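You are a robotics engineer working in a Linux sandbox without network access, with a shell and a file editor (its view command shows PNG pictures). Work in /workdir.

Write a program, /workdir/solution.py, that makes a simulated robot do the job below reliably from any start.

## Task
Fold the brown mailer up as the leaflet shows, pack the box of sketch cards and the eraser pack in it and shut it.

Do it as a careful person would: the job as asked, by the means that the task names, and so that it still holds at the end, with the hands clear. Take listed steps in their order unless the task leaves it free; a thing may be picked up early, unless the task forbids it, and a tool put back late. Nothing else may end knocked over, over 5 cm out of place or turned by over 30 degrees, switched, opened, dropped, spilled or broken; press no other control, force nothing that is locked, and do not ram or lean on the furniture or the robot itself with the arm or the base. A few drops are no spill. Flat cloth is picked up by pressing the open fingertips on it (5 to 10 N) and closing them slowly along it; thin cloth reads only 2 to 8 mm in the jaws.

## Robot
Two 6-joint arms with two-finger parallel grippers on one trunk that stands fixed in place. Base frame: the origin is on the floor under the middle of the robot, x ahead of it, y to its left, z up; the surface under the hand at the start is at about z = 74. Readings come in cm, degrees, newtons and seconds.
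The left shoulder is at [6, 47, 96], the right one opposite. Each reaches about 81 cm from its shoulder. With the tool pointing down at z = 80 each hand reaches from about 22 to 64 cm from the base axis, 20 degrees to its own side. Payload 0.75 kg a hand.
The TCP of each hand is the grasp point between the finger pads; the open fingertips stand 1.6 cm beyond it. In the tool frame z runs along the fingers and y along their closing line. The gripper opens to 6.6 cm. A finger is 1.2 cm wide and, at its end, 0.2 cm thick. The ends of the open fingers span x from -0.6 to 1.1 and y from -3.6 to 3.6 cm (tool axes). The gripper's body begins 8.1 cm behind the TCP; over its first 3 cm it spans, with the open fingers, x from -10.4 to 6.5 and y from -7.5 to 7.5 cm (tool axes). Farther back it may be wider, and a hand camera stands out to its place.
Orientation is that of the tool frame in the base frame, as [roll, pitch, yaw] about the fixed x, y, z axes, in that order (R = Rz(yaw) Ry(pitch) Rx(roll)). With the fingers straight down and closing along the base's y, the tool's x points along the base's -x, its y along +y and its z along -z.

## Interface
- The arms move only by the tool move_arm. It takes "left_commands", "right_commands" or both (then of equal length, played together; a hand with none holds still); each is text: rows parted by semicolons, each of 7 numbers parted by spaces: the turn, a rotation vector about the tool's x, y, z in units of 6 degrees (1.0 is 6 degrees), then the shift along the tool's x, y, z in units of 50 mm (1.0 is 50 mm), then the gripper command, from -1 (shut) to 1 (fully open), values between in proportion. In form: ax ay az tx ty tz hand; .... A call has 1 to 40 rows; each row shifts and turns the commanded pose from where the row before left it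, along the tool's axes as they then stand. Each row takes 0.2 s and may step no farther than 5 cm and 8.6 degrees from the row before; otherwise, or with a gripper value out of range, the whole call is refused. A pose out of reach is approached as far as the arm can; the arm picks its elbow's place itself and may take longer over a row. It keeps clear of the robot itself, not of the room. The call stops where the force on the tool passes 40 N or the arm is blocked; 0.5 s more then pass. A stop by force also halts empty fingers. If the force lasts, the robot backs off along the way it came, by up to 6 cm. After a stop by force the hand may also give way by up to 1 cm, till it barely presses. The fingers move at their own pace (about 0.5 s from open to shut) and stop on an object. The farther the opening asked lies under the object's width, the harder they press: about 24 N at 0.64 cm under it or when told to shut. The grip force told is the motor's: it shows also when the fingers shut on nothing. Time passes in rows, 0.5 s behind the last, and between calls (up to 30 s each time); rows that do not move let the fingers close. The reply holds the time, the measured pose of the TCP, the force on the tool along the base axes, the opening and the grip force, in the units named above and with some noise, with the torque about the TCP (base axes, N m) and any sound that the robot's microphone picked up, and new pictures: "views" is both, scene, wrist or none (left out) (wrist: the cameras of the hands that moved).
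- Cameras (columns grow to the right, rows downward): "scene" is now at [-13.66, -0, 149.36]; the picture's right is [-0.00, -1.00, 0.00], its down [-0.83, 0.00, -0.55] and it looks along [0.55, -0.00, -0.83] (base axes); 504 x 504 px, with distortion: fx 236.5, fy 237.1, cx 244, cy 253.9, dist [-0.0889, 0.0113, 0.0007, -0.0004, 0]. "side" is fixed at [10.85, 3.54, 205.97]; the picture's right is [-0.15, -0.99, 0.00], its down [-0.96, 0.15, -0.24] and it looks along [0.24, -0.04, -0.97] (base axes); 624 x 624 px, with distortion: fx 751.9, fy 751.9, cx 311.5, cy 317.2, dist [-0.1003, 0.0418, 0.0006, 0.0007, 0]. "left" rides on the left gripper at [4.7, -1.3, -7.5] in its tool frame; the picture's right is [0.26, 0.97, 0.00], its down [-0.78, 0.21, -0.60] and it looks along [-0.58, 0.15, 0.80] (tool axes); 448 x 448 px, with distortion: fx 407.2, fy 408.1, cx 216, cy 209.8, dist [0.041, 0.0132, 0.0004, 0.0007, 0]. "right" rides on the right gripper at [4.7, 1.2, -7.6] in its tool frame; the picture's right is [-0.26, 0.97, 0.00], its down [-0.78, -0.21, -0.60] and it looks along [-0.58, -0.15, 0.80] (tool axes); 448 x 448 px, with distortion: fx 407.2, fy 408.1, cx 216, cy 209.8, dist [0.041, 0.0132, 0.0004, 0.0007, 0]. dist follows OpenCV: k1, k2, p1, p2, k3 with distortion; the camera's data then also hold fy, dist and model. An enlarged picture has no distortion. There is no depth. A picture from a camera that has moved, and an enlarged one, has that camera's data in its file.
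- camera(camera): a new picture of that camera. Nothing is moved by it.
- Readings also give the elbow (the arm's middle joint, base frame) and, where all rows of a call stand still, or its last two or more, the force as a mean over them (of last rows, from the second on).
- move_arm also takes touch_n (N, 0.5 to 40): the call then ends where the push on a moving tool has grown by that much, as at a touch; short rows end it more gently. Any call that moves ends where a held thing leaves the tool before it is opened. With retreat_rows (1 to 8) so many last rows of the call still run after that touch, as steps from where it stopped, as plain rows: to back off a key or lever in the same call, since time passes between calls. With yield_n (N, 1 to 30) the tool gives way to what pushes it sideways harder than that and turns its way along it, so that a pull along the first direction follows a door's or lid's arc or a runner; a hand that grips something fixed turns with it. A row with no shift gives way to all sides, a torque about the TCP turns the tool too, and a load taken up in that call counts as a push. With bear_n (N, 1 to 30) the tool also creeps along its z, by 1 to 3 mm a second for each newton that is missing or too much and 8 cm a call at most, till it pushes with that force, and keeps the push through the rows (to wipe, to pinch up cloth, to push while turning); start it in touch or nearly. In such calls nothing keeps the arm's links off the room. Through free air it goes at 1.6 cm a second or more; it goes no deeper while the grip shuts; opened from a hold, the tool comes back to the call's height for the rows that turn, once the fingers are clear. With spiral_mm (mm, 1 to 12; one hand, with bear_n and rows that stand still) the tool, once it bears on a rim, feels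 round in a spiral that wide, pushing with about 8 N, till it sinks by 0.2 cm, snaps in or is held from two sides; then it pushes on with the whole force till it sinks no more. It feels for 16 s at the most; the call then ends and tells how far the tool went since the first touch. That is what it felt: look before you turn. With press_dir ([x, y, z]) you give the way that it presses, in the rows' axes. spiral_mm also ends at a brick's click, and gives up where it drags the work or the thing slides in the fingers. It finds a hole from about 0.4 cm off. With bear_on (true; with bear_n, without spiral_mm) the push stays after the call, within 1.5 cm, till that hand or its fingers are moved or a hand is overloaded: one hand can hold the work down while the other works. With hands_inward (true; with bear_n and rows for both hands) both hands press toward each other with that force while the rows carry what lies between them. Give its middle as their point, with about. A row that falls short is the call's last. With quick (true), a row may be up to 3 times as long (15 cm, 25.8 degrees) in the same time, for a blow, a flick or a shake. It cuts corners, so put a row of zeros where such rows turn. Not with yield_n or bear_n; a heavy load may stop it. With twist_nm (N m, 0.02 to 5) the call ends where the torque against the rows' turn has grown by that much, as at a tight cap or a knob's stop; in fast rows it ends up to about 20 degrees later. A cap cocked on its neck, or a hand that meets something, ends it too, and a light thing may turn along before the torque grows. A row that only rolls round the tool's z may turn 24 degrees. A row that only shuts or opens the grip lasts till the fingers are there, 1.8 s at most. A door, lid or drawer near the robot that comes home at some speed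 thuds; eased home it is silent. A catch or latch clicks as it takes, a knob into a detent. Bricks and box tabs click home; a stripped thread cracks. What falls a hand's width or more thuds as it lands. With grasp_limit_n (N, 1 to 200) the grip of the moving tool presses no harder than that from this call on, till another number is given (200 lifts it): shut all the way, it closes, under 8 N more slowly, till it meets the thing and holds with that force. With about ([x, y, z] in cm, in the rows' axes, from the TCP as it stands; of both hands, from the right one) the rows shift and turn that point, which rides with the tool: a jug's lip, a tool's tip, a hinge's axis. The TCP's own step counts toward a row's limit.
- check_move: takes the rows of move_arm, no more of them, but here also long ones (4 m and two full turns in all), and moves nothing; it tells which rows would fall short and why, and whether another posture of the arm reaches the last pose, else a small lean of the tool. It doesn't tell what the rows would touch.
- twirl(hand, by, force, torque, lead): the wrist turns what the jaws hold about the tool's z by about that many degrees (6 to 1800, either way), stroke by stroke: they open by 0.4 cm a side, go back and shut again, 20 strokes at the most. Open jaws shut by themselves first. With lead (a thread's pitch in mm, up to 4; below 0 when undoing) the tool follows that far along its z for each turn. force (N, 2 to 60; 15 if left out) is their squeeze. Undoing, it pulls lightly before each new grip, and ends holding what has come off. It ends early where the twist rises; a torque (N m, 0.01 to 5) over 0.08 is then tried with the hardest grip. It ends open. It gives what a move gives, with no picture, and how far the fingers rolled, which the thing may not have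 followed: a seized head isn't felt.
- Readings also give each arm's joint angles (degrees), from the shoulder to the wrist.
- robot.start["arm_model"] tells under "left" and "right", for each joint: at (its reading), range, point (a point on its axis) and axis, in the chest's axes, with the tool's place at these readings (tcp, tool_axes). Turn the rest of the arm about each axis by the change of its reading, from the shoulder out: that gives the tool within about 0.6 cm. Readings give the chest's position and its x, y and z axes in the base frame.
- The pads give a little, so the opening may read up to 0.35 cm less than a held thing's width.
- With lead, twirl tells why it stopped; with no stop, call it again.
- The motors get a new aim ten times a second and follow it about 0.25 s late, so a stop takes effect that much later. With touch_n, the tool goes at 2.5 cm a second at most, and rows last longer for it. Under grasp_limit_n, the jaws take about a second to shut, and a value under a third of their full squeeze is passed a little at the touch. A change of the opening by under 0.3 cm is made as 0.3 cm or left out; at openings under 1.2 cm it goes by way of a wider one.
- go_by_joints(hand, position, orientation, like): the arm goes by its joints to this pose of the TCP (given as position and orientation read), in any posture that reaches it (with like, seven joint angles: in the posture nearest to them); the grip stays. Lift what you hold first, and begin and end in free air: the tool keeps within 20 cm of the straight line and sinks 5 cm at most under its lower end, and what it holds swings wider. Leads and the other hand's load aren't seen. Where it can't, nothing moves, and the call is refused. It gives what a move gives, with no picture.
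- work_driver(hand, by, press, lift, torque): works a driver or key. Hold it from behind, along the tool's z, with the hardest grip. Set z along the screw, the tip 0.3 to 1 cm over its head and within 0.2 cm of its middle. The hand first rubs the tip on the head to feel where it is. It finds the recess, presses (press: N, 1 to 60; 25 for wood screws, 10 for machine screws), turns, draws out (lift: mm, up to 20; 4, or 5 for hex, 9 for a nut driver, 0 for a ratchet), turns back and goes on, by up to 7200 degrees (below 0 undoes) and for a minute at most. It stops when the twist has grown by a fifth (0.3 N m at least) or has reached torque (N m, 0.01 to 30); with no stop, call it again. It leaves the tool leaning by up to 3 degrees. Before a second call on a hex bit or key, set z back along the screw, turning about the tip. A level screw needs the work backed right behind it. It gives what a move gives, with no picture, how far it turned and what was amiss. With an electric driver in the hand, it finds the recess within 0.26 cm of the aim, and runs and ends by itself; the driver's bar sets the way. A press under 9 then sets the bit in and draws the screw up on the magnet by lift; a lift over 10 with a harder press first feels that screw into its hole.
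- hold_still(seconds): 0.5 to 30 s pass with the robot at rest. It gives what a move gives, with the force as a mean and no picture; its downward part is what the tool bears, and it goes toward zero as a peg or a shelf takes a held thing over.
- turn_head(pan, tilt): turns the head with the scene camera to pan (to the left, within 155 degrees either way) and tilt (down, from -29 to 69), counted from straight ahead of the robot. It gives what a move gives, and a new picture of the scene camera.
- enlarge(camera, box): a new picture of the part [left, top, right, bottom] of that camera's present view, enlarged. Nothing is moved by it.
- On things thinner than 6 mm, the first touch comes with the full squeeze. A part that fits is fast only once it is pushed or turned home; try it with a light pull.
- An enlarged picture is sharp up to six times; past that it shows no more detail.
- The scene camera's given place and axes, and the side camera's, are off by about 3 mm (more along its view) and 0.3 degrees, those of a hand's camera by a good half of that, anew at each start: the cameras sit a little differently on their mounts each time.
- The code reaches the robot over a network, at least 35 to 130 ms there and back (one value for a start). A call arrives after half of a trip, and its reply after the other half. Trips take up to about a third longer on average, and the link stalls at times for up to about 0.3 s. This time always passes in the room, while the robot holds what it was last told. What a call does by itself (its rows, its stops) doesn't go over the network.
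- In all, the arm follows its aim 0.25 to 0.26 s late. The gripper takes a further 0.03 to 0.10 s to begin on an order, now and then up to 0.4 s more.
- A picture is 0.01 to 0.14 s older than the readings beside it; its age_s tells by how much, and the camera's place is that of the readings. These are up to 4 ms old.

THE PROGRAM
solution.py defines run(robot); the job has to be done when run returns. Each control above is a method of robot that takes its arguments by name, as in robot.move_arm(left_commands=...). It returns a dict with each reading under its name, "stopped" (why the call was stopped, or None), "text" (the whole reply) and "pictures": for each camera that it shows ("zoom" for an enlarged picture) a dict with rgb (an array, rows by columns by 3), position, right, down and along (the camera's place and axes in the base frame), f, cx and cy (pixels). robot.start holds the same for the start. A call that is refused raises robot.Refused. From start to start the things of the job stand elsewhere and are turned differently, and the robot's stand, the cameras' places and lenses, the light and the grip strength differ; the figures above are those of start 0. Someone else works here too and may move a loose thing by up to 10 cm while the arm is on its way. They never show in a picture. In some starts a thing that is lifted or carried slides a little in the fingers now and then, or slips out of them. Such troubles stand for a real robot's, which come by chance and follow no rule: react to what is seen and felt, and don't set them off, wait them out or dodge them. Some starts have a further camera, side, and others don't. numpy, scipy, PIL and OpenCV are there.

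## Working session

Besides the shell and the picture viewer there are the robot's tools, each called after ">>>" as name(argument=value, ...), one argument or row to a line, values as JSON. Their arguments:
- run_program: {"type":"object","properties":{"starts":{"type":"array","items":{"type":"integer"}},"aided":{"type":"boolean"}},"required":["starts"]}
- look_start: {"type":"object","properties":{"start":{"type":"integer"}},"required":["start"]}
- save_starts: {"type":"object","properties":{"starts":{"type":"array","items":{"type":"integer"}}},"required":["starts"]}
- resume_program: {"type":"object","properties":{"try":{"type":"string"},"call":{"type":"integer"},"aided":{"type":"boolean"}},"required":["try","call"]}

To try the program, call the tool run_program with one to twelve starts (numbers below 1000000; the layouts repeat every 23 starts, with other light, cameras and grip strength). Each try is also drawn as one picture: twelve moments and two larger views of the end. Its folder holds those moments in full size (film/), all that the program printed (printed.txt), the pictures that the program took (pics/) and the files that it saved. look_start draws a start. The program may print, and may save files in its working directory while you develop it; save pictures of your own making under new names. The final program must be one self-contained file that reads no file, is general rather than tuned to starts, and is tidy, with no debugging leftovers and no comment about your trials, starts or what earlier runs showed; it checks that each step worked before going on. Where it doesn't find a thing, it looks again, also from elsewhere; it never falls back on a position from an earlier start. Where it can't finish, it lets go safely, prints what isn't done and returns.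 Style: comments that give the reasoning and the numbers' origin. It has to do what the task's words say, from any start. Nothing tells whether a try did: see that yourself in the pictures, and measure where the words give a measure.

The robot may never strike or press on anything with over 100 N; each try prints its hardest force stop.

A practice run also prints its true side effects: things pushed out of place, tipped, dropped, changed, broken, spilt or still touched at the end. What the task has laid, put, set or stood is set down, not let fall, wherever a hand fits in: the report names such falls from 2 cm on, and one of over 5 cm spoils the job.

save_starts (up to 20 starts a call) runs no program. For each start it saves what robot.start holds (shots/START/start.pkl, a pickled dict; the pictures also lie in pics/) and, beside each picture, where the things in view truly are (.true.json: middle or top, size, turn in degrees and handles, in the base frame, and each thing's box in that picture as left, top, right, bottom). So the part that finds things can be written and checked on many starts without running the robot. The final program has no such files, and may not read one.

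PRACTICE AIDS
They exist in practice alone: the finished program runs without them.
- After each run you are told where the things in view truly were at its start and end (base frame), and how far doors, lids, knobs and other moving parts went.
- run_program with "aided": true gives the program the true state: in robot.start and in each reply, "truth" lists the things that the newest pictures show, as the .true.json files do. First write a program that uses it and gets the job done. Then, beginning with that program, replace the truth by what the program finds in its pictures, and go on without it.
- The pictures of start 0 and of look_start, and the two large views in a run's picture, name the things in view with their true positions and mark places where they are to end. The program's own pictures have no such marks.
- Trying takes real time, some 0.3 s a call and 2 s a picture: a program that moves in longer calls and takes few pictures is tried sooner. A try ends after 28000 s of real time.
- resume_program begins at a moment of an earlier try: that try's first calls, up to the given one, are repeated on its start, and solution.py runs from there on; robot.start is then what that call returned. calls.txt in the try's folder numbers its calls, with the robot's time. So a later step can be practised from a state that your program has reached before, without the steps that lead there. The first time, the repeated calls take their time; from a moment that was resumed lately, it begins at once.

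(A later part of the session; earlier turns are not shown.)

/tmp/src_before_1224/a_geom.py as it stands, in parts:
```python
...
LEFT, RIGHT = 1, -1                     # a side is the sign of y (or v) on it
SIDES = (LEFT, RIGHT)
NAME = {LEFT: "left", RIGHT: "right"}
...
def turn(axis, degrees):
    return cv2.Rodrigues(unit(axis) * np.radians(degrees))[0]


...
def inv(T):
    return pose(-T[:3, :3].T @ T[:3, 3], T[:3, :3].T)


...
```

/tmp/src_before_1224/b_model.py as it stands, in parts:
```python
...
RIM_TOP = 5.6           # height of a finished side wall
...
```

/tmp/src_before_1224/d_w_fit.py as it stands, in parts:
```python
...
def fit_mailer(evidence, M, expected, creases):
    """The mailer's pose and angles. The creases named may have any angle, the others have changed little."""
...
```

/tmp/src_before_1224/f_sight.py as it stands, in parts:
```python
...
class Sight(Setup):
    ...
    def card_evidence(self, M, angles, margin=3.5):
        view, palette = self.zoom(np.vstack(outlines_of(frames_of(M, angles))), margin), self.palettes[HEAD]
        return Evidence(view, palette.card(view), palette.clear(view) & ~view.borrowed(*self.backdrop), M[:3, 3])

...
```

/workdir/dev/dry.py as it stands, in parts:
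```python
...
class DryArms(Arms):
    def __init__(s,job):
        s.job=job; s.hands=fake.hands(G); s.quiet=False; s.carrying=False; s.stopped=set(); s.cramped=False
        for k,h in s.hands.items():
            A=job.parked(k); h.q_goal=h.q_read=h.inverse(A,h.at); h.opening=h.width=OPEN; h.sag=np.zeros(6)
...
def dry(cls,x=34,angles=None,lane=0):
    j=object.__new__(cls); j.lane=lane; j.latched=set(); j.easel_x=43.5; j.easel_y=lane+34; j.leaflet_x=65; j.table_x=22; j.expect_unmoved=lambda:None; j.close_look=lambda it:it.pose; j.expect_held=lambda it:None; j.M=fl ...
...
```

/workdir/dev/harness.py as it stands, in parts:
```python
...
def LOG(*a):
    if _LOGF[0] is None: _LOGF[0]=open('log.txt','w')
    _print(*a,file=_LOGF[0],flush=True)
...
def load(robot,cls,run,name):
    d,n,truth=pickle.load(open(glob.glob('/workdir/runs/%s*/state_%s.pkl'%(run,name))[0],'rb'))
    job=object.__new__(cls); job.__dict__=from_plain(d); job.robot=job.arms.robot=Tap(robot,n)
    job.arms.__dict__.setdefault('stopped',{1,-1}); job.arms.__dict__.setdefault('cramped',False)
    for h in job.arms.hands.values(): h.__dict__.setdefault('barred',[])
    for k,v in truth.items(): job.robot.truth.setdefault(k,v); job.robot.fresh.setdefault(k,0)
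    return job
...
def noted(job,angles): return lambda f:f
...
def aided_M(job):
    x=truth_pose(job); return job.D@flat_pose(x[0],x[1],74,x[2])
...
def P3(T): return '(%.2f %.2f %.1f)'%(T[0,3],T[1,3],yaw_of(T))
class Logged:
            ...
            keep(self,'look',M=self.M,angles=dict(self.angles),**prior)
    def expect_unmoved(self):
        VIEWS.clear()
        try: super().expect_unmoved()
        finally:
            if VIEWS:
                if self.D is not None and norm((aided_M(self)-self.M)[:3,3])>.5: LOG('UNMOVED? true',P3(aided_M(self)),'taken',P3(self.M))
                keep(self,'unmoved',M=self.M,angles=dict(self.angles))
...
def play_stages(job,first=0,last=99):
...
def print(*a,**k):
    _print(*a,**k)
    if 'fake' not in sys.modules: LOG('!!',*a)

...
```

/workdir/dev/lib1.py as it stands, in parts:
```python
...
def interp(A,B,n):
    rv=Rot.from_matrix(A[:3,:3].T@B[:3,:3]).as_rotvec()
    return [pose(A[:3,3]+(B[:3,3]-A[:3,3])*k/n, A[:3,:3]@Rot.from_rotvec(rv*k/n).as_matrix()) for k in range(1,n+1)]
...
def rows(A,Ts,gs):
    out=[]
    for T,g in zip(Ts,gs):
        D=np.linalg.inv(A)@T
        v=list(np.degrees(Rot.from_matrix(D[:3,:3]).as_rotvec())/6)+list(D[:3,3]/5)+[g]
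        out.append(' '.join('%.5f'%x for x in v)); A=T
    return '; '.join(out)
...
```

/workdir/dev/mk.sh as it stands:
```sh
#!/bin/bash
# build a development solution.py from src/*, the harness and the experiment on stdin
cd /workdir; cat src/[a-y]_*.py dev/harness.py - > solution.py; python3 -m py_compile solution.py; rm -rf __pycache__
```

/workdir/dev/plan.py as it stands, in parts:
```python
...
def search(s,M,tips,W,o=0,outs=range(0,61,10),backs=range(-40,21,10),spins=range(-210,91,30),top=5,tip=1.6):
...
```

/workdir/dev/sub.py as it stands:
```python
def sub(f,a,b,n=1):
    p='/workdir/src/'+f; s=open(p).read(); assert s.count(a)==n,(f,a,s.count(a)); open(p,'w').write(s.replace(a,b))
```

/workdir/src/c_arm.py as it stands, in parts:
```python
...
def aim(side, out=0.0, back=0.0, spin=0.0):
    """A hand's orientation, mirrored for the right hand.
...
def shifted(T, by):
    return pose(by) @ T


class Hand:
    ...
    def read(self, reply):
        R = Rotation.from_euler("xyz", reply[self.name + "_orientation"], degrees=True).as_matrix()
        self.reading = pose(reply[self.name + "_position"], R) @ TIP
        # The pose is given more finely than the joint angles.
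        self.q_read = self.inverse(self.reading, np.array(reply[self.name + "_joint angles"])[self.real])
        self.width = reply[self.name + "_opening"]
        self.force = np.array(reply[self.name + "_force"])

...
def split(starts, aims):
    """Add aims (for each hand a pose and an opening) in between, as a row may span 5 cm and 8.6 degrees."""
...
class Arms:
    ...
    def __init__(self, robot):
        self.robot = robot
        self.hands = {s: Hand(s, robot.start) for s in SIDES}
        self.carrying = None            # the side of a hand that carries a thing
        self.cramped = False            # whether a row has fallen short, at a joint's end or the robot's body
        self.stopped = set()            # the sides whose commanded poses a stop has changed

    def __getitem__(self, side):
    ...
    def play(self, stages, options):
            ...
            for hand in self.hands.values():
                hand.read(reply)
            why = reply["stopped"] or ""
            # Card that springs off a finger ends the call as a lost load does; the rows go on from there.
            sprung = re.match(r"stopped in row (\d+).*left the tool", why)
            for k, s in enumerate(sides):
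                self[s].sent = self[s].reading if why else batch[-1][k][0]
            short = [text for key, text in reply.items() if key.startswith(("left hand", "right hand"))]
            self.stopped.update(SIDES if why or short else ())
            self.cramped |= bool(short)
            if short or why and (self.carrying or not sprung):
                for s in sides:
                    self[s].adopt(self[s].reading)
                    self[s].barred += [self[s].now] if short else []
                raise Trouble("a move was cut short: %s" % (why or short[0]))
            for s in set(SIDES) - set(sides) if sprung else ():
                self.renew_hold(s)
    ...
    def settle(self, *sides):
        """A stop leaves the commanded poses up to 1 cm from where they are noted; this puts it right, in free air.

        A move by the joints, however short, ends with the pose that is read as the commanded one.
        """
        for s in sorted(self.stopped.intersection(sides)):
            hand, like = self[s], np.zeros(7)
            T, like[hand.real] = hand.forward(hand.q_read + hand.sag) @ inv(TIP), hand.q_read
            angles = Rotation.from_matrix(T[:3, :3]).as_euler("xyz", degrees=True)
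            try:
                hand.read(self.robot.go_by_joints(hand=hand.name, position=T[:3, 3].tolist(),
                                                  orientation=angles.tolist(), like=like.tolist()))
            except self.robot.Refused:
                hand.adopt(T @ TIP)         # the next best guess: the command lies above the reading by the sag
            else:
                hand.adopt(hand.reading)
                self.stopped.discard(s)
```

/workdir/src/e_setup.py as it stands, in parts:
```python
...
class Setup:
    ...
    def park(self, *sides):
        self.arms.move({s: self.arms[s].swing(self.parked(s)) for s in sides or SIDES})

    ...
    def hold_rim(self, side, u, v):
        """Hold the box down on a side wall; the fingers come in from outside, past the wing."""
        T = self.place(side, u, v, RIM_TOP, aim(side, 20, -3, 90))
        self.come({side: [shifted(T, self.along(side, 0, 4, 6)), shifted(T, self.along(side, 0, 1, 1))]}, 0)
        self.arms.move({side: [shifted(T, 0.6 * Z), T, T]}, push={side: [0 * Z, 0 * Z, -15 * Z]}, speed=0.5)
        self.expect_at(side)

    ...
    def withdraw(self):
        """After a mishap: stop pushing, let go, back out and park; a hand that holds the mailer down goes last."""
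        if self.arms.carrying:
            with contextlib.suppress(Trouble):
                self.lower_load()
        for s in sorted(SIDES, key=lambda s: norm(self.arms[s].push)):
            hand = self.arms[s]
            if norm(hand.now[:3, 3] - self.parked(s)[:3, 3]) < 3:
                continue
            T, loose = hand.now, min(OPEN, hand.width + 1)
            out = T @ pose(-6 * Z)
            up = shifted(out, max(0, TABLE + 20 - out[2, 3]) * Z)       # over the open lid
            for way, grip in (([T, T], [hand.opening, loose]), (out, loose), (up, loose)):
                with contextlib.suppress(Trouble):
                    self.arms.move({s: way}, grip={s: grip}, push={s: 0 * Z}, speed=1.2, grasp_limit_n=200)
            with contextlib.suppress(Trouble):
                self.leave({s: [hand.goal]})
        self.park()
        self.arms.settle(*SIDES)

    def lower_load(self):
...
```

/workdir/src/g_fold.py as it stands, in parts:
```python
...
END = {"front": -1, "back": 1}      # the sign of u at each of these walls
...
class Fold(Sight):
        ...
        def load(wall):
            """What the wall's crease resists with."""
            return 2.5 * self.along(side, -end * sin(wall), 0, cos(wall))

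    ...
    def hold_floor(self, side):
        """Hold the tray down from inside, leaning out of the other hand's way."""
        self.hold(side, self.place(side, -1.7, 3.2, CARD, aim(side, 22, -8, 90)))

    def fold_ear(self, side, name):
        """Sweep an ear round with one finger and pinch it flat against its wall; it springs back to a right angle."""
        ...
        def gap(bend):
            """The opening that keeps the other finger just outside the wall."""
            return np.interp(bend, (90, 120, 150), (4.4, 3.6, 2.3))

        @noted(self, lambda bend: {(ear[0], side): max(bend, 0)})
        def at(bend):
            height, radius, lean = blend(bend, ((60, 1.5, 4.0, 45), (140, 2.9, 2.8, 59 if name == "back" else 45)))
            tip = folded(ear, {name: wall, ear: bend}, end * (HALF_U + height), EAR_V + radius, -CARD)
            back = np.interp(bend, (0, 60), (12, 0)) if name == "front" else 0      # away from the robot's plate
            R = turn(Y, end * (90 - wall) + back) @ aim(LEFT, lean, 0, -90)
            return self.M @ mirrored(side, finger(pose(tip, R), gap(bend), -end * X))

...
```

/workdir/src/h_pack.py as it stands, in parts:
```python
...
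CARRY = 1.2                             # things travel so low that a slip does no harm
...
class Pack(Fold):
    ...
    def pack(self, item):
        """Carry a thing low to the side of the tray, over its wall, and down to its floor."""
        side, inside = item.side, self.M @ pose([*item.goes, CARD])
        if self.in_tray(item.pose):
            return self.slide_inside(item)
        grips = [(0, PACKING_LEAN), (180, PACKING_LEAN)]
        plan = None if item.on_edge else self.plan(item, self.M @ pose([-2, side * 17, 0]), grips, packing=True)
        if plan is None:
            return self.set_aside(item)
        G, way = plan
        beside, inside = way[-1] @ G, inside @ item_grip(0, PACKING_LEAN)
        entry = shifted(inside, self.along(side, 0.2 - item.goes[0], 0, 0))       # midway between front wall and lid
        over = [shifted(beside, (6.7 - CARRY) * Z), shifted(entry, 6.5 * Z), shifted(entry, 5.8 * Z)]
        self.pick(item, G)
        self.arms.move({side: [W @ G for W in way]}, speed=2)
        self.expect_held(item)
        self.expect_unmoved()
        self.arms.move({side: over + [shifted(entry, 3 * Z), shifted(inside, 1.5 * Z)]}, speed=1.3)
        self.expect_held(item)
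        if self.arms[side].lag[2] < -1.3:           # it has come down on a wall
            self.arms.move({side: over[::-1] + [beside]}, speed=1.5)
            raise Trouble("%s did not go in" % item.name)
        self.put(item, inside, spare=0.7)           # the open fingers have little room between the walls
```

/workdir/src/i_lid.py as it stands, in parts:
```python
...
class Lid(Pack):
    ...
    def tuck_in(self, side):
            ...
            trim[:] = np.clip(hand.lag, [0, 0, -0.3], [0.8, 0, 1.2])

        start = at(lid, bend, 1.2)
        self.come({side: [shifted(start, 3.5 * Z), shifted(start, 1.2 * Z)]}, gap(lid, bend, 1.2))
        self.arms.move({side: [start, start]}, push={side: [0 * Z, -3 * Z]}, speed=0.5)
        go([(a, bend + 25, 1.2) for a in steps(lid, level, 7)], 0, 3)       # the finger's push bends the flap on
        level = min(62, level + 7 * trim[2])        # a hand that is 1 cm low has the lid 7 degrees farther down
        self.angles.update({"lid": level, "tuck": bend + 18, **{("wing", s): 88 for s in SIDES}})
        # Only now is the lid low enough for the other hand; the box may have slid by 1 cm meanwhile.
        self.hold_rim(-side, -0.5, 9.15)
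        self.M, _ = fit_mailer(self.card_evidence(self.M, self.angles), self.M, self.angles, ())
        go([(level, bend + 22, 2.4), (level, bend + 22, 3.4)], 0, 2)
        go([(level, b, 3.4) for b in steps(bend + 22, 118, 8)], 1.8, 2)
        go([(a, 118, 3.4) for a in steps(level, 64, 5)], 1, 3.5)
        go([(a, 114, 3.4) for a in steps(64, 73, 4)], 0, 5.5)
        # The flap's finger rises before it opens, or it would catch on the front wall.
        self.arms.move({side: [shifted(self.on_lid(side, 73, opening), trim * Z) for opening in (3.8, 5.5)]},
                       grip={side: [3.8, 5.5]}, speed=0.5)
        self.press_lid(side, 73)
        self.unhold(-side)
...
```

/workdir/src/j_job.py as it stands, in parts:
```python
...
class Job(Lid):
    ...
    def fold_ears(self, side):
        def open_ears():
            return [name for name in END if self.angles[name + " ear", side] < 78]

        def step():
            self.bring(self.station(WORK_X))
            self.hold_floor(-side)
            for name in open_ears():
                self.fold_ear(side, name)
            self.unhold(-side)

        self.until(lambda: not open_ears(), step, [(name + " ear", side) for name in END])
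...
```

```bash
cd /workdir; python3 - <<'EOF'
import glob,re
for d in sorted(glob.glob('runs/0[678]*_start*')):
    try: L=open(d+'/log.txt').read().split('\n')
    except: continue
    st='';rows=[];prev=''
    for k,l in enumerate(L):
        if l.startswith('===='): st=l.split()[-1]
        if st in('4',) and l.startswith('LOOK'): prev=re.search(r'\((.*?)\)',l).group(1)+' '+' '.join(re.findall(r'(?:front|back)=\S+',l))
        if st in('5','6'):
            m=re.search(r'(sweep|fold_ear):\d+<fold_ear\w* \| (\w) (\S+) (\S+) (\S+) lag (\S+) (\S+) (\S+) F .* o(\S+)',l)
            if m and float(m.group(9))<2.5 and m.group(1)=='fold_ear':
                m0=re.search(r'lag (\S+) (\S+) (\S+)',L[k-1]); m1=re.search(r'lag (\S+) (\S+) (\S+)',L[k-2])
                rows.append('%s u%5s lag %4s>%4s>%4s o%s'%(m.group(2),m.group(3),m1.group(1),m0.group(1),m.group(6),m.group(9)))
            if l.startswith('LOOK') and rows:
                print(d[5:],'s'+st,'|'.join(rows[:2]),'||',prev[:34],'->',re.search(r'\((.*?)\)',l).group(1),' '.join(re.findall(r'(?:front|back)=\S+',l))); rows=[]; prev=re.search(r'\((.*?)\)',l).group(1)
EOF
```

```text
061_start23 s5 l u -5.1 lag -0.1>-0.3>-0.2 o0.48|l u  6.2 lag -0.3>-0.3>-0.7 o0.59 || 39.36 -5.37 0.7 front=92 -> 39.72 -5.26 -0.8 front=86
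061_start23 s6 r u -5.2 lag -0.4>-0.5>-0.4 o0.56|r u  6.1 lag -0.3>-0.3>-0.6 o0.52 || 39.72 -5.26 -0.8 -> 39.93 -5.51 -0.1 
061_start24 s5 l u -5.3 lag -0.2>-0.0>-0.0 o0.54|l u  5.9 lag -0.1>-0.1>-0.4 o0.50 || 39.36 -5.60 -1.1 front=92 -> 39.58 -5.21 -0.5 front=86
061_start24 s6 r u -5.5 lag -0.1>-0.3>-0.1 o0.50|r u  6.1 lag -0.1>-0.1>-0.5 o0.47 || 39.58 -5.21 -0.5 -> 39.58 -5.43 -0.9 
061_start25 s5 l u -4.9 lag -0.1>-0.3>-0.4 o0.50|l u  6.3 lag -0.1>-0.3>-0.7 o0.45 || 39.18 -0.00 0.0 front=92 -> 39.36 0.25 -0.3 front=87
061_start25 s6 r u -5.5 lag -0.1>-0.3>-0.1 o0.50|r u  6.0 lag -0.2>-0.1>-0.3 o0.48 || 39.36 0.25 -0.3 -> 39.36 0.15 -0.7 
061_start28 s5 l u -5.0 lag -0.4>-0.4>-0.4 o0.61|l u  6.2 lag -0.2>-0.4>-0.8 o0.61 || 39.28 -0.14 -0.4 front=92 -> 39.71 0.21 -1.8 front=86
061_start28 s6 r u -5.5 lag -0.1>-0.3>-0.2 o0.50|r u  6.0 lag -0.3>-0.4>-0.7 o0.47 || 39.71 0.21 -1.8 -> 39.92 -0.16 -2.1 
061_start30 s5 l u -5.2 lag -0.1>-0.3>-0.2 o0.50|l u  6.0 lag -0.2>-0.2>-0.6 o0.43 || 39.36 0.03 0.1 front=92 -> 39.50 0.07 -0.3 front=88
061_start30 s6 r u -5.4 lag -0.1>-0.2>-0.1 o0.50|r u  6.0 lag -0.2>-0.3>-0.5 o0.50 || 39.50 0.07 -0.3 -> 39.75 -0.18 -0.8 
061_start33 s5 l u -5.2 lag -0.2>-0.2>-0.1 o0.61|l u  6.1 lag -0.2>-0.2>-0.5 o0.53 || 39.36 -0.14 -1.9 front=92 -> 39.63 0.28 -2.3 front=86
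061_start33 s6 r u -5.5 lag -0.1>-0.2>-0.1 o0.51|r u  6.0 lag  0.1>-0.2>-0.5 o0.48 || 39.63 0.28 -2.3 -> 39.87 0.06 -1.9 
061_start4 s5 l u -4.9 lag -0.1>-0.3>-0.4 o0.50|l u  6.4 lag -0.1>-0.6>-1.0 o0.47 || 39.43 -5.54 0.5 front=92 -> 39.72 -5.50 -1.7 front=85
061_start4 s6 r u -5.5 lag -0.0>-0.3>-0.2 o0.56|r u  5.8 lag -0.1>-0.2>-0.6 o0.53 || 39.72 -5.50 -1.7 -> 39.81 -5.89 -2.2 back=90
061_start50 s5 l u -5.4 lag -0.2>-0.3> 0.0 o0.51|l u  5.9 lag -0.1>-0.1>-0.4 o0.49 || 39.39 -5.39 0.7 front=91 -> 39.39 -5.21 0.8 front=88
061_start50 s6 r u -5.3 lag -0.1>-0.4>-0.2 o0.60|r u  6.0 lag -0.0>-0.1>-0.4 o0.61 || 39.39 -5.21 0.8 -> 39.49 -5.28 1.3 
069_start26 s5 l u -5.3 lag -0.2>-0.2>-0.1 o0.52|l u  5.9 lag -0.2>-0.1>-0.4 o0.48 || 39.18 -0.11 -0.4 front=92 -> 39.29 0.04 -0.5 front=88
069_start26 s6 r u -5.4 lag -0.1>-0.2>-0.1 o0.56|r u  6.1 lag -0.2>-0.2>-0.5 o0.52 || 39.29 0.04 -0.5 -> 39.54 -0.33 -0.7 
069_start27 s5 l u -5.2 lag -0.2>-0.3>-0.2 o0.50|l u  6.1 lag -0.1>-0.3>-0.6 o0.50 || 39.40 -5.61 -0.4 front=92 -> 39.65 -5.26 -0.8 front=87
069_start27 s6 r u -5.4 lag -0.0>-0.1>-0.2 o0.55|r u  6.1 lag -0.1>-0.1>-0.4 o0.52 || 39.65 -5.26 -0.8 -> 39.71 -5.44 -0.8 
069_start29 s5 l u -5.4 lag  0.0> 0.1> 0.0 o0.55|l u  5.9 lag  0.0>-0.1>-0.5 o0.49 || 39.15 -0.20 0.2 front=92 -> 39.32 0.30 0.5 front=86
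069_start29 s6 r u -5.4 lag -0.2>-0.3>-0.2 o0.55|r u  6.1 lag -0.2>-0.2>-0.6 o0.53 || 39.32 0.30 0.5 -> 39.44 0.02 0.5 
069_start31 s5 l u -5.0 lag -0.1>-0.1>-0.3 o0.51|l u  6.1 lag  0.1>-0.3>-0.7 o0.45 || 39.50 0.00 0.4 front=92 -> 39.78 0.32 -0.4 front=84
069_start31 s6 r u -5.6 lag -0.2>-0.3>-0.2 o0.51|r u  5.9 lag -0.1>-0.2>-0.5 o0.51 || 39.78 0.32 -0.4 -> 40.03 0.07 -0.1 
069_start32 s5 l u -5.3 lag -0.0>-0.1>-0.1 o0.55|l u  5.9 lag  0.2> 0.0>-0.4 o0.52 || 39.22 -5.15 0.4 front=92 -> 39.46 -4.64 1.0 front=87
069_start32 s6 r u -5.4 lag -0.1>-0.3>-0.2 o0.52|r u  6.0 lag -0.2>-0.1>-0.5 o0.55 || 39.46 -4.64 1.0 -> 39.57 -4.68 1.4 
069_start34 s5 l u -5.2 lag -0.1>-0.1>-0.1 o0.57|l u  6.1 lag -0.1>-0.2>-0.6 o0.53 || 39.29 -0.15 -0.7 front=92 -> 39.58 0.25 -0.7 front=86
069_start34 s6 r u -5.4 lag -0.1>-0.2>-0.2 o0.55|r u  6.0 lag -0.1>-0.2>-0.5 o0.50 || 39.58 0.25 -0.7 -> 39.68 0.06 -1.1 
069_start46 s5 l u -5.2 lag -0.2>-0.3>-0.1 o0.55|l u  6.0 lag -0.1>-0.2>-0.5 o0.53 || 39.36 -5.29 1.1 front=92 -> 39.57 -5.03 1.1 front=86
069_start46 s6 r u -5.5 lag  0.1>-0.3>-0.1 o0.51|r u  5.9 lag -0.1>-0.2>-0.5 o0.55 || 39.57 -5.03 1.1 -> 39.64 -5.14 0.5 
069_start47 s5 l u -4.9 lag -0.3>-0.1>-0.5 o0.60|l u  6.3 lag -0.1>-0.4>-0.9 o0.47 || 39.11 -5.25 1.1 front=91 -> 39.49 -4.78 0.4 front=84
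069_start47 s6 r u -5.4 lag -0.2>-0.3>-0.3 o0.57|r u  6.0 lag -0.4>-0.3>-0.7 o0.52 || 39.49 -4.78 0.4 -> 39.64 -5.03 0.1 
074_start48 s5 l u -4.9 lag -0.1>-0.2>-0.4 o0.52|l u  6.2 lag -0.1>-0.3>-0.6 o0.44 || 39.36 -0.04 -0.2 front=93 -> 39.54 0.14 -0.2 front=86
074_start48 s6 r u -5.4 lag -0.2>-0.3>-0.2 o0.52|r u  6.0 lag -0.1>-0.1>-0.4 o0.48 || 39.54 0.14 -0.2 -> 39.65 -0.07 -0.4 
074_start49 s5 l u -5.0 lag -0.1>-0.3>-0.4 o0.54 || 39.39 0.07 0.4 front=91 -> 40.01 -0.06 -5.3 front=86
074_start49 s5 l u  5.9 lag -0.2>-0.2>-0.5 o0.52 || 40.01 -0.06 -5.3 -> 39.87 0.71 -1.5 
074_start49 s6 r u -5.4 lag -0.3>-0.5>-0.3 o0.51|r u  6.0 lag -0.3>-0.3>-0.7 o0.48 || 39.87 0.71 -1.5 -> 39.98 0.63 -1.5 
074_start51 s5 l u -5.3 lag -0.1>-0.2>-0.1 o0.54|l u  5.7 lag -0.2>-0.2>-0.4 o0.48 || 39.08 -0.11 -0.4 front=92 -> 39.08 -0.11 -0.7 front=88
074_start51 s6 r u -5.4 lag -0.1>-0.2>-0.1 o0.54|r u  5.8 lag -0.1>-0.3>-0.6 o0.53 || 39.08 -0.11 -0.7 -> 39.18 -0.50 -1.1 
074_start53 s5 l u -5.1 lag -0.2>-0.3>-0.2 o0.51|l u  6.2 lag -0.2>-0.3>-0.7 o0.49 || 39.33 0.00 -0.2 front=92 -> 39.58 0.18 -0.7 front=87
074_start53 s6 r u -5.4 lag -0.1>-0.3>-0.2 o0.48|r u  6.1 lag -0.1>-0.1>-0.5 o0.45 || 39.58 0.18 -0.7 -> 39.64 0.14 -0.9 Traceback (most recent call last):
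  File "<stdin>", line 13, in <module>
AttributeError: 'NoneType' object has no attribute 'group'
```

```bash
cd /workdir; grep -n "" runs/082_start54/log.txt | sed -n '/#20[0-9] /,/#24[0-9] /p' | cut -c1-210 | head -60; grep -n -E "^(20[5-9]|21[0-2])\b" runs/082_start54/calls.txt | cut -c1-260
```

```text
193:  #200 roll_side:1559<lock_side | l -2.5 8.7 1.5 lag 0.1 0.3 -0.2 F -4 7 -2 o2.28
194:  #201 roll_side:1562<lock_side | l -2.3 9.2 1.5 lag -0.1 -0.3 -0.2 F -4 8 5 o0.85
195:  #202 roll_side:1563<lock_side | l -2.3 9.2 1.6 lag -0.1 -0.2 -0.3 F 1 -0 -0 o0.85
196:  #203 roll_side:1568<lock_side | l -2.3 9.3 1.5 lag -0.1 -0.3 -0.2 F -6 11 10 o0.88
197:  #204 roll_side:1569<lock_side | l -2.3 8.9 1.4 lag -0.1 0.1 -0.1 F 3 -4 -3 o1.60
198:  #205 roll_side:1570<lock_side | l -2.5 8.9 1.5 lag 0.1 0.0 -0.2 F -0 -1 -2 o3.03
199:  #206 leave:927<roll_side | l -7.9 27.5 30.3 lag 0.3 -0.0 -0.3 F -0 0 -3 o3.03
200:  #207 leave:927<unhold | r -6.7 -26.8 30.7 lag -0.1 0.3 -0.7 F -0 0 -2 o0.00
201:LOOK #208 t585 (39.58 -0.25 -1.6) err (-0.11 0.05 0.0) tilt 0 misfit [0.0] Oul=90 Rml=84/76 Inl=94/103
202:saved s7 call 208 t 585.2
203:==== stage 8
204:  #212 come:934<lift_side | l -6.4 2.2 6.5 lag 0.4 0.3 -0.2 F 1 -0 1 o3.60 | r -2.0 -20.5 4.1 lag -1.2 0.0 -0.5 F -2 -1 2 o3.50
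205:!! Looking again, as the right hand did not get where it was meant to.
206:  #213 withdraw:986<lock_side | l -6.7 2.0 6.5 lag 0.3 0.1 0.0 F 1 -1 -2 o4.62
207:  #214 withdraw:986<lock_side | l -6.7 3.0 12.4 lag 0.3 0.2 0.1 F 0 -1 -2 o4.62
208:  #215 withdraw:986<lock_side | l -6.7 2.9 19.9 lag 0.3 0.3 0.1 F -0 -1 -2 o4.62
209:  #216 leave:927<withdraw | l -8.5 26.7 30.3 lag 0.2 0.4 -0.3 F 2 -2 1 o4.62
210:  #217 withdraw:986<lock_side | r -1.0 -20.5 4.4 lag -0.9 0.0 -0.3 F -1 -1 -1 o4.49
211:  #218 withdraw:986<lock_side | r -1.2 -24.4 8.9 lag -0.8 -0.1 -0.4 F 3 1 -3 o4.49
212:  #219 withdraw:986<lock_side | r -1.4 -24.6 20.4 lag -0.6 0.1 -0.4 F -0 -1 -2 o4.49
213:  #220 leave:927<withdraw | r -6.4 -26.9 30.5 lag -0.4 -0.0 -0.5 F 0 1 -2 o4.49
214:  #221 park:923<withdraw | l -8.4 26.7 30.1 lag 0.0 0.4 -0.1 F 1 -0 -1 o4.62 | r -6.3 -26.9 30.2 lag -0.5 -0.0 -0.2 F -2 -2 -2 o4.49
215:LOOK #222 t622 (39.55 -0.25 -1.5) err (-0.15 0.05 0.1) tilt 0 misfit [0.0] Rml=84/76 Inl=94/103 Our=1 Inr=0
216:  #223 come:934<lift_side | l -6.3 2.3 6.1 lag 0.4 0.2 0.2 F -0 -1 2 o3.50 | r -2.4 -20.5 3.9 lag -0.8 0.0 -0.3 F -2 -2 3 o3.50
217:  #225 lift_side:1502<lock_side | l -6.4 2.2 2.9 lag 0.5 0.3 -0.1 F -0 -1 1 o3.50 | r -2.6 -20.3 1.8 lag -0.6 -0.2 -0.3 F -2 -2 2 o3.50
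218:  #226 pinch:947<lift_side | l -6.5 2.3 2.7 lag 0.6 0.2 0.1 F -2 2 1 o0.17
219:  #227 lift_side:1504<lock_side | l -6.2 2.3 4.1 lag 0.3 0.2 0.2 F 3 -6 -3 o0.17
220:  #228 lift_side:1505<lock_side | r -2.5 -17.9 1.7 lag -0.7 -0.0 -0.1 F -2 -2 3 o3.50
221:  #229 lift_side:1506<lock_side | l -5.9 2.4 2.6 lag 0.0 0.1 0.2 F -2 3 8 o0.17 | r -2.5 -16.8 4.4 lag -0.7 0.0 -0.1 F 0 -1 -4 o3.50
222:  #230 lift_side:1507<lock_side | r -2.4 -8.7 9.1 lag -0.8 0.3 0.1 F -3 -4 1 o3.50
223:  #231 lift_side:1508<lock_side | r -2.6 -19.0 9.6 lag -0.6 -0.1 -0.2 F 2 1 -2 o3.50
224:  #232 lift_side:1509<lock_side | l -6.2 2.4 2.4 lag 0.3 0.1 0.4 F -2 3 -1 o3.50
225:  #233 leave:927<lift_side | l -8.4 26.8 30.4 lag 0.1 0.2 -0.4 F -1 -1 -2 o3.50 | r -6.7 -26.9 30.3 lag -0.2 -0.0 -0.3 F -0 0 -2 o3.50
226:LOOK #234 t652 (39.37 -0.17 -1.8) err (-0.09 0.04 0.0) tilt 0 misfit [0.0] Rml=84/76 Our=37 Inr=4
227:  #235 come:934<hold | l -1.8 2.9 1.6 lag 0.1 0.3 -0.1 F -0 -1 2 o0.00
228:  #237 hold:958<hold_floor | l -2.0 2.8 0.4 lag 0.3 0.4 -0.2 F -2 3 19 o0.00
229:  #238 come:934<roll_side | r -2.2 -22.5 4.2 lag -0.8 -0.1 -0.0 F -2 -1 1 o1.26
230:  #239 roll_side:1556<lock_side | r -4.0 -10.3 8.6 lag -0.5 0.2 -0.1 F -3 -3 2 o6.56
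231:  #240 roll_side:1556<lock_side | r -3.0 -7.7 5.0 lag -0.7 0.0 -0.3 F -1 -4 4 o6.56
205:205 578.5 s move_arm
206:206 581.4 s move_arm
207:207 585.2 s move_arm
208:208 585.2 s enlarge
209:209 588.1 s go_by_joints
210:210 588.9 s go_by_joints
211:211 597.6 s move_arm
212:212 601.4 s move_arm
```

```bash
cd /workdir; ls runs | tail -22; cat runs/081*/log.txt | cut -c1-200 | head -60; cat runs/081*/calls.txt | tail -45 | tr '\n' ';'; grep -c go_by_joints runs/08[0-2]*/calls.txt
```

```text
074_start49
074_start51
074_start53
074_start55
074_start56
074_start57
074_start73
075_start51
076_start51
077_start51
078_start51
079_start51
080_start73
081_start0
082_start54
082_start69
082_start70
082_start71
082_start72
082_start74
082_start78
082_start80
!! base [ 0.22 -0.08  0.06] [-0.09  0.26 -0.44  0.03  0.06 -0.1 ] [0.14 0.06 0.15] [-0.05  0.05 -0.35 -0.03  0.16  0.02]
!! base [ 0.18 -0.03  0.11] [-0.12 -0.06 -0.03  0.21 -0.35 -0.39] [ 0.24 -0.04  0.08] [-0.18  0.15 -0.37 -0.19  0.12  0.41]
!!   moved by [-0.05  0.07 -0.13] [-0.03 -0.05 -0.19] sent by [-0.12 -0.12 -0.62] [ 0.12  0.14 -0.61] set()
!! resync [-0.05 -0.24  0.04] [ 0.18  0.2  -0.32  0.29  0.23  0.1 ] [ 0.01 -0.03  0.06] [-0.16 -0.09  0.04  0.31  0.06 -0.23]
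!!   moved by [-0.04  0.05 -0.27] [-0.05 -0.1  -0.04] sent by [-0.17 -0.33 -0.79] [-0.32  0.05 -0.46] set()
!! resync [ 0.2  -0.07 -0.1 ] [-0.08  0.54 -0.57 -0.07  0.28  0.29] [0.15 0.13 0.19] [ 0.11  0.12 -0.62 -0.41  0.4   0.41]
!!   moved by [ 0.02  0.01 -0.04] [ 0.02 -0.01 -0.04] sent by [-0.17  0.32 -0.1 ] [-0.19 -0.27 -0.39] set()
!! resync [ 0.16 -0.13  0.16] [ 0.01  0.21 -0.63 -0.11  0.44  0.02] [0.22 0.06 0.1 ] [-0.08  0.28 -0.65 -0.24  0.42  0.11]
!!   moved by [-0.06  0.09 -0.15] [-0.07 -0.08 -0.01] sent by [-0.13 -0.14 -0.7 ] [-0.12  0.1  -0.41] set()
!! resync [ 0.12 -0.12  0.18] [-0.05  0.08 -0.45  0.14  0.33  0.07] [0.11 0.08 0.16] [-0.04  0.07 -0.41  0.04  0.31 -0.07]
1 0.8 s move_arm;2 3.8 s move_arm;3 7.4 s move_arm;4 9.2 s move_arm;5 11.2 s move_arm;6 13.0 s move_arm;7 13.7 s go_by_joints;8 14.5 s go_by_joints;9 16.5 s move_arm;10 18.3 s move_arm;11 19.0 s go_by_joints;12 19.8 s go_by_joints;13 21.8 s move_arm;14 23.6 s move_arm;15 26.6 s move_arm;16 27.4 s go_by_joints;17 28.1 s go_by_joints;18 31.8 s move_arm;19 33.6 s move_arm;20 34.3 s go_by_joints;21 35.1 s go_by_joints;22 37.1 s move_arm;23 38.8 s move_arm;runs/080_start73/calls.txt:2
runs/081_start0/calls.txt:8
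runs/082_start54/calls.txt:2
runs/082_start69/calls.txt:0
runs/082_start70/calls.txt:0
runs/082_start71/calls.txt:0
runs/082_start72/calls.txt:0
runs/082_start74/calls.txt:0
runs/082_start78/calls.txt:0
runs/082_start80/calls.txt:0
```

```bash
cd /workdir; python3 - <<'EOF'
import pickle,glob,numpy as np
np.set_printoptions(precision=2,suppress=True,linewidth=200)
for d in sorted(glob.glob('runs/082_start*')):
    for s in (['s0','s4','s7','s8','s9','s10','s11'] if '54' in d else ['s7']):
        try: D,n,t=pickle.load(open(d+'/state_%s.pkl'%s,'rb'))
        except: continue
        H=D['arms']['d']['hands']; print(d[5:],s,H[1]['d']['sag'],H[-1]['d']['sag'], H[-1]['d']['q_read'].round(0) if '54' in d else '')
EOF
grep -n "" runs/082_start54/log.txt | sed -n '/#24[0-9] /,$p' | grep -E "come|>>" | cut -c1-170; grep -n ">>" runs/082_start54/log.txt | cut -c1-200
```

```text
082_start54 s0 [-0.04 -0.71 -0.04  0.16 -0.24 -0.1 ] [-0.05 -0.72 -0.08 -0.13 -0.4   0.09] [ 32. -10. 102.   8.  82. -28.]
082_start54 s4 [ 0.2  -0.62 -0.33 -0.02 -0.05  0.3 ] [-0.27 -0.27 -0.63 -0.41 -0.1   0.21] [  4. -20. 130.  59.  70.  83.]
082_start54 s7 [ 0.34 -0.61 -0.25  0.06 -0.16  0.12] [-0.33 -0.29 -0.89 -0.22  0.07  0.05] [ 27. -20. 114.  15.  68. 118.]
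082_start54 s8 [-0.33 -0.53 -0.23  0.7  -0.04 -0.56] [ 0.2  -0.39 -0.17  0.37  0.09 -0.33] [  38.   -7.   98.   -2.   89. -139.]
082_start54 s9 [-0.33 -0.53 -0.23  0.7  -0.04 -0.56] [ 0.27 -0.45 -0.13  0.26  0.04 -0.31] [  44.  -14.  107.  -12.   77. -131.]
082_start54 s10 [-0.5  -0.43 -0.17  0.46 -0.05 -0.63] [ 0.27 -0.45 -0.13  0.26  0.04 -0.31] [  44.  -14.  107.  -12.   77. -131.]
082_start54 s11 [-0.34 -0.44 -0.33 -0.01 -0.02 -0.18] [ 0.22 -0.67  0.08  0.56 -0.04 -0.32] [ 32. -21. 114.  10.  66. -62.]
082_start69 s7 [-0.3  -0.24 -0.11  0.12 -0.02 -0.51] [-0.14 -0.5  -0.23  0.27 -0.39 -0.43] 
082_start70 s7 [ 0.22 -0.46 -0.19  0.14 -0.37  0.12] [-0.17 -0.73  0.06  0.52 -0.29 -0.47] 
082_start71 s7 [ 0.18 -0.37  0.16  0.75 -0.27 -0.53] [ 0.02 -0.5  -0.32 -0.12 -0.34  0.14] 
082_start72 s7 [ 0.18 -0.22 -0.04  0.6  -0.23 -0.59] [-0.07 -0.8  -0.19  0.36  0.2  -0.25] 
082_start74 s7 [ 0.14 -0.05 -0.23  1.04 -0.15 -0.9 ] [-0.14 -1.    0.12  0.18 -0.12 -0.24] 
082_start78 s7 [ 0.61 -0.82 -0.23  0.8   0.05 -0.33] [ 0.15 -0.37 -0.37  0.04 -0.35  0.34] 
246:  #254 come:934<pick | r 12.1 -37.7 5.9 lag 0.0 0.1 0.1 F 1 1 2 o6.56
247:   >> taken
262:  #272 come:934<pick | l -13.3 32.6 6.1 lag 0.1 0.4 -0.1 F -0 -1 2 o6.60
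263:   >> taken
277:  #288 come:934<hold_rim | l -1.9 9.8 6.7 lag -0.1 0.2 -0.1 F -2 3 1 o0.00
279:   >> heard: click, click
281:  #292 come:934<bend_flap | r 7.3 -9.2 21.6 lag -0.2 -0.1 0.0 F -5 -2 0 o3.54
289:  #301 come:934<wings_in | l 6.5 13.9 15.7 lag 0.2 -0.2 0.4 F -3 2 1 o3.50 | r 6.8 -13.6 16.1 lag -0.1 -0.1 -0.0 F -5 -3 1 o3.60
296:   >> heard: click, click
301:  #313 come:934<tuck_in | r 1.6 -2.1 17.2 lag 0.1 0.1 0.2 F -0 -1 1 o3.98
304:  #317 come:934<hold_rim | l -0.5 10.3 6.6 lag -0.0 -0.1 0.0 F -4 4 2 o0.00
29:   >> taken
44:   >> taken
191:   >> stopped in row 3 (left hand): the held thing left the tool; the commanded pose is now the measured one
247:   >> taken
263:   >> taken
279:   >> heard: click, click
296:   >> heard: click, click
```

```bash
cd /workdir; cat dev/sub.py; python3 - <<'EOF'
exec(open('dev/sub.py').read())
sub('c_arm.py','''        self.stopped = set()            # the sides whose commanded poses a stop has changed
''','''        self.adrift = set(SIDES)        # the sides whose commanded poses are not known exactly
''')
sub('c_arm.py','self.stopped.update(SIDES if why or short else ())','self.adrift.update(SIDES if why or short else ())')
sub('c_arm.py','''        """A stop leaves the commanded poses up to 1 cm from where they are noted; this puts it right, in free air.

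        A move by the joints, however short, ends with the pose that is read as the commanded one.
        """
        for s in sorted(self.stopped.intersection(sides)):''','''        """At the start and after a stop, the commanded poses lie up to 1 cm from where they are noted.

        A move by the joints, however short, puts that right: it ends with the pose that is read as the commanded one.
        """
        for s in sorted(self.adrift.intersection(sides)):''')
sub('c_arm.py','self.stopped.discard(s)','self.adrift.discard(s)')
sub('e_setup.py','''        self.park()
        for tilt, margin in''','''        self.park()
        self.arms.settle(*SIDES)
        for tilt, margin in''')
# ears
sub('g_fold.py','''            """The opening that keeps the other finger just outside the wall."""
            return np.interp(bend, (90, 120, 150), (4.4, 3.6, 2.3))
''','''            """The other finger passes the wall's end with 1.5 cm to spare, then keeps just outside the wall."""
            return np.interp(bend, (45, 75, 100, 120, 150), (4.4, 5.4, 5.2, 3.6, 2.3))
''')
sub('g_fold.py','''            back = np.interp(bend, (0, 60), (12, 0)) if name == "front" else 0      # away from the robot's plate
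            R = turn(Y, end * (90 - wall) + back) @ aim(LEFT, lean, 0, -90)
''','''            tip[2] = max(tip[2], 1.3)
            # At first the hand leans away from the robot's plate, and in the end as the wall does.
            back = np.interp(bend, (0, 60, 120), (12 if name == "front" else 0, 0, end * (90 - wall)))
            R = turn(Y, back) @ aim(LEFT, lean, 0, -90)
''')
sub('f_sight.py','''    def expect_unmoved(self):''','''    def follow(self):
        """Measure the mailer's pose alone, in the midst of a step that may have shifted it by a centimetre or two."""
        self.M, _ = fit_mailer(self.card_evidence(self.M, self.angles), self.M, self.angles, ())

    def expect_unmoved(self):''')
sub('i_lid.py','''        # Only now is the lid low enough for the other hand; the box may have slid by 1 cm meanwhile.
        self.hold_rim(-side, -0.5, 9.15)
        self.M, _ = fit_mailer(self.card_evidence(self.M, self.angles), self.M, self.angles, ())
''','''        self.hold_rim(-side, -0.5, 9.15)        # only now is the lid low enough for the other hand
        self.follow()
''')
sub('j_job.py','''            for name in open_ears():
                self.fold_ear(side, name)
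''','''            for name in open_ears():
                self.follow()           # an ear's long lever may turn the tray about the finger that holds it
                self.fold_ear(side, name)
''')
sub('h_pack.py','''        over = [shifted(beside, (6.7 - CARRY) * Z), shifted(entry, 6.5 * Z), shifted(entry, 5.8 * Z)]
''','''        # It passes 2 cm over the wall, as it may have slid down in the fingers by one.
        over = [shifted(beside, (RIM_TOP + 2.1 - CARRY) * Z)] + [shifted(entry, (RIM_TOP + h) * Z) for h in (1.9, 0.2)]
''')
EOF
sed -i "s/s.stopped=set()/s.adrift=set()/" dev/dry.py; sed -i "s/setdefault('stopped',{1,-1})/setdefault('adrift',job.arms.__dict__.pop('stopped',{1,-1}))/" dev/harness.py
cat > /tmp/ears.py <<'EOF'
up={'back':91,'front':91}
for wall in (91,84,72):
  for s in SIDES:
    for n in END:
        print('--',wall,NAME[s],n)
        j=dry(Job,39.5,{**up,n:wall,**{(m+' ear',t):-18 for m in END for t in SIDES},**({('front ear',s):92} if n=='back' else {})},0)
        j.arms.quiet=True; j.hold_floor(-s); j.arms.quiet=False
        j.fold_ear(s,n)
EOF
python3 dev/dry.py < /tmp/ears.py 2>&1 | cut -c1-220
```

```text
def sub(f,a,b,n=1):
    p='/workdir/src/'+f; s=open(p).read(); assert s.count(a)==n,(f,a,s.count(a)); open(p,'w').write(s.replace(a,b))
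-- 91 left front
sweep:1476<fold_ear [20] r:lid/rail=1.0@0 l:FEl/f=-0.5@6
sweep:1476<fold_ear [6] r:lid/rail=1.0@0
fold_ear:1487< [4] l:front/f=-0.5@0 l:FEl/f=-0.4@0 r:lid/rail=1.0@0
sweep:1476<fold_ear [8] r:lid/rail=1.0@0 l:FEl/f=-0.2@6
-- 91 left back
sweep:1476<fold_ear [21] r:lid/rail=1.0@2 l:BEl/f=-0.6@10
sweep:1476<fold_ear [6] r:lid/rail=1.0@0 l:Wgl/rail=0.7@5 l:Wgl/d405=1.0@5
fold_ear:1487< [4] l:back/f=-0.5@0 l:lid/f=-0.3@0 l:BEl/f=-0.5@0 l:Wgl/f=-0.4@0 l:Wgl/rail=0.7@0 l:Wgl/d405=1.0@0 r:lid/rail=1.0@0
sweep:1476<fold_ear [8] l:Wgl/rail=0.7@0 l:Wgl/d405=1.0@0 r:lid/rail=1.0@0 l:BEl/f=-0.2@6
-- 91 right front
sweep:1476<fold_ear [20] l:lid/rail=1.0@0 r:FEr/f=-0.6@6
sweep:1476<fold_ear [6] l:lid/rail=1.0@0
fold_ear:1487< [4] l:lid/rail=1.0@0 r:front/f=-0.5@0 r:FEr/f=-0.5@0
sweep:1476<fold_ear [8] l:lid/rail=1.0@0 r:FEr/f=-0.3@6
-- 91 right back
sweep:1476<fold_ear [21] l:lid/rail=1.0@2 r:BEr/f=-0.6@10
sweep:1476<fold_ear [6] l:lid/rail=1.0@0 r:Wgr/rail=0.7@5 r:Wgr/d405=1.0@5
fold_ear:1487< [4] l:lid/rail=1.0@0 r:back/f=-0.5@0 r:lid/f=-0.3@0 r:BEr/f=-0.5@0 r:Wgr/f=-0.4@0 r:Wgr/rail=0.7@0 r:Wgr/d405=1.0@0
sweep:1476<fold_ear [8] l:lid/rail=1.0@0 r:Wgr/rail=0.7@0 r:Wgr/d405=1.0@0 r:BEr/f=-0.2@6
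-- 84 left front
fold_ear:1481< [5] l:FEl/f=0.0@4
sweep:1476<fold_ear [20] r:lid/rail=1.0@0 l:FEl/f=-0.6@4
sweep:1476<fold_ear [6] r:lid/rail=1.0@0
fold_ear:1487< [4] l:front/f=-0.5@0 l:FEl/f=-0.4@0 r:lid/rail=1.0@0
sweep:1476<fold_ear [8] r:lid/rail=1.0@0 l:FEl/f=-0.3@6
-- 84 left back
sweep:1476<fold_ear [21] l:BEl/f=-0.6@12
sweep:1476<fold_ear [6] l:Wgl/rail=0.7@5 l:Wgl/d405=1.0@5
fold_ear:1487< [4] l:back/f=-0.5@0 l:lid/f=-0.3@0 l:BEl/f=-0.5@0 l:Wgl/f=-0.4@0 l:Wgl/rail=0.7@0 l:Wgl/d405=1.0@0
sweep:1476<fold_ear [8] l:Wgl/rail=0.7@0 l:Wgl/d405=1.0@0 l:BEl/f=-0.2@6
-- 84 right front
fold_ear:1481< [5] r:FEr/f=0.0@4
sweep:1476<fold_ear [20] l:lid/rail=1.0@0 r:FEr/f=-0.6@4
sweep:1476<fold_ear [6] l:lid/rail=1.0@0
fold_ear:1487< [4] l:lid/rail=1.0@0 r:front/f=-0.5@0 r:FEr/f=-0.5@0
sweep:1476<fold_ear [8] l:lid/rail=1.0@0 r:FEr/f=-0.3@6
-- 84 right back
sweep:1476<fold_ear [21] r:BEr/f=-0.6@12
sweep:1476<fold_ear [6] r:Wgr/rail=0.7@5 r:Wgr/d405=1.0@5
fold_ear:1487< [4] r:back/f=-0.5@0 r:lid/f=-0.3@0 r:BEr/f=-0.5@0 r:Wgr/f=-0.4@0 r:Wgr/rail=0.7@0 r:Wgr/d405=1.0@0
sweep:1476<fold_ear [8] r:Wgr/rail=0.7@0 r:Wgr/d405=1.0@0 r:BEr/f=-0.2@6
-- 72 left front
fold_ear:1481< [5] l:FEl/f=-0.1@4
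sweep:1476<fold_ear [20] r:lid/rail=1.0@0 l:FEl/f=-0.6@4
sweep:1476<fold_ear [6] r:lid/rail=1.0@0 l:limit6=-5.1@5
fold_ear:1487< [4] l:limit6=-5.1@0 l:front/f=-0.5@0 l:FEl/f=-0.4@0 r:lid/rail=1.0@0
sweep:1476<fold_ear [8] l:limit6=-5.1@0 r:lid/rail=1.0@0 l:FEl/f=-0.3@6
-- 72 left back
sweep:1476<fold_ear [21] l:BEl/f=-0.6@6
sweep:1476<fold_ear [6] l:Wgl/rail=0.7@5 l:Wgl/d405=1.0@5
fold_ear:1487< [4] l:back/f=-0.5@0 l:lid/f=-0.3@0 l:BEl/f=-0.5@0 l:Wgl/f=-0.4@0 l:Wgl/rail=0.7@0 l:Wgl/d405=1.0@0
sweep:1476<fold_ear [8] l:Wgl/rail=0.7@0 l:Wgl/d405=1.0@0 l:BEl/f=-0.2@6
-- 72 right front
fold_ear:1481< [5] r:FEr/f=-0.1@4
sweep:1476<fold_ear [20] l:lid/rail=1.0@0 r:FEr/f=-0.6@4
sweep:1476<fold_ear [6] l:lid/rail=1.0@0 r:limit6=-5.1@5
fold_ear:1487< [4] r:limit6=-5.1@0 l:lid/rail=1.0@0 r:front/f=-0.5@0 r:FEr/f=-0.5@0
sweep:1476<fold_ear [8] r:limit6=-5.1@0 l:lid/rail=1.0@0 r:FEr/f=-0.3@6
-- 72 right back
sweep:1476<fold_ear [21] r:BEr/f=-0.6@6
sweep:1476<fold_ear [6] r:Wgr/rail=0.7@5 r:Wgr/d405=1.0@5
fold_ear:1487< [4] r:back/f=-0.5@0 r:lid/f=-0.3@0 r:BEr/f=-0.5@0 r:Wgr/f=-0.4@0 r:Wgr/rail=0.7@0 r:Wgr/d405=1.0@0
sweep:1476<fold_ear [8] r:Wgr/rail=0.7@0 r:Wgr/d405=1.0@0 r:BEr/f=-0.2@6
```

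```bash
cd /workdir; grep "saved" runs/082_start80/log.txt; dev/mk.sh <<'EOF'
class J(Logged,Job):
    def follow(self):
        b=self.M; super().follow(); LOG('FOLLOW',P3(b),P3(self.M),'err',P3(inv(aided_M(self))@self.M) if self.D is not None else '')
def run(robot): play_stages(load(robot,J,'082_start80','s4'),5,6)
EOF
```

```text
saved s0 call 21 t 43.7
saved s1 call 36 t 70.0
saved s2 call 51 t 98.2
saved s3 call 102 t 260.4
saved s4 call 146 t 411.4
saved s5 call 165 t 469.2
```

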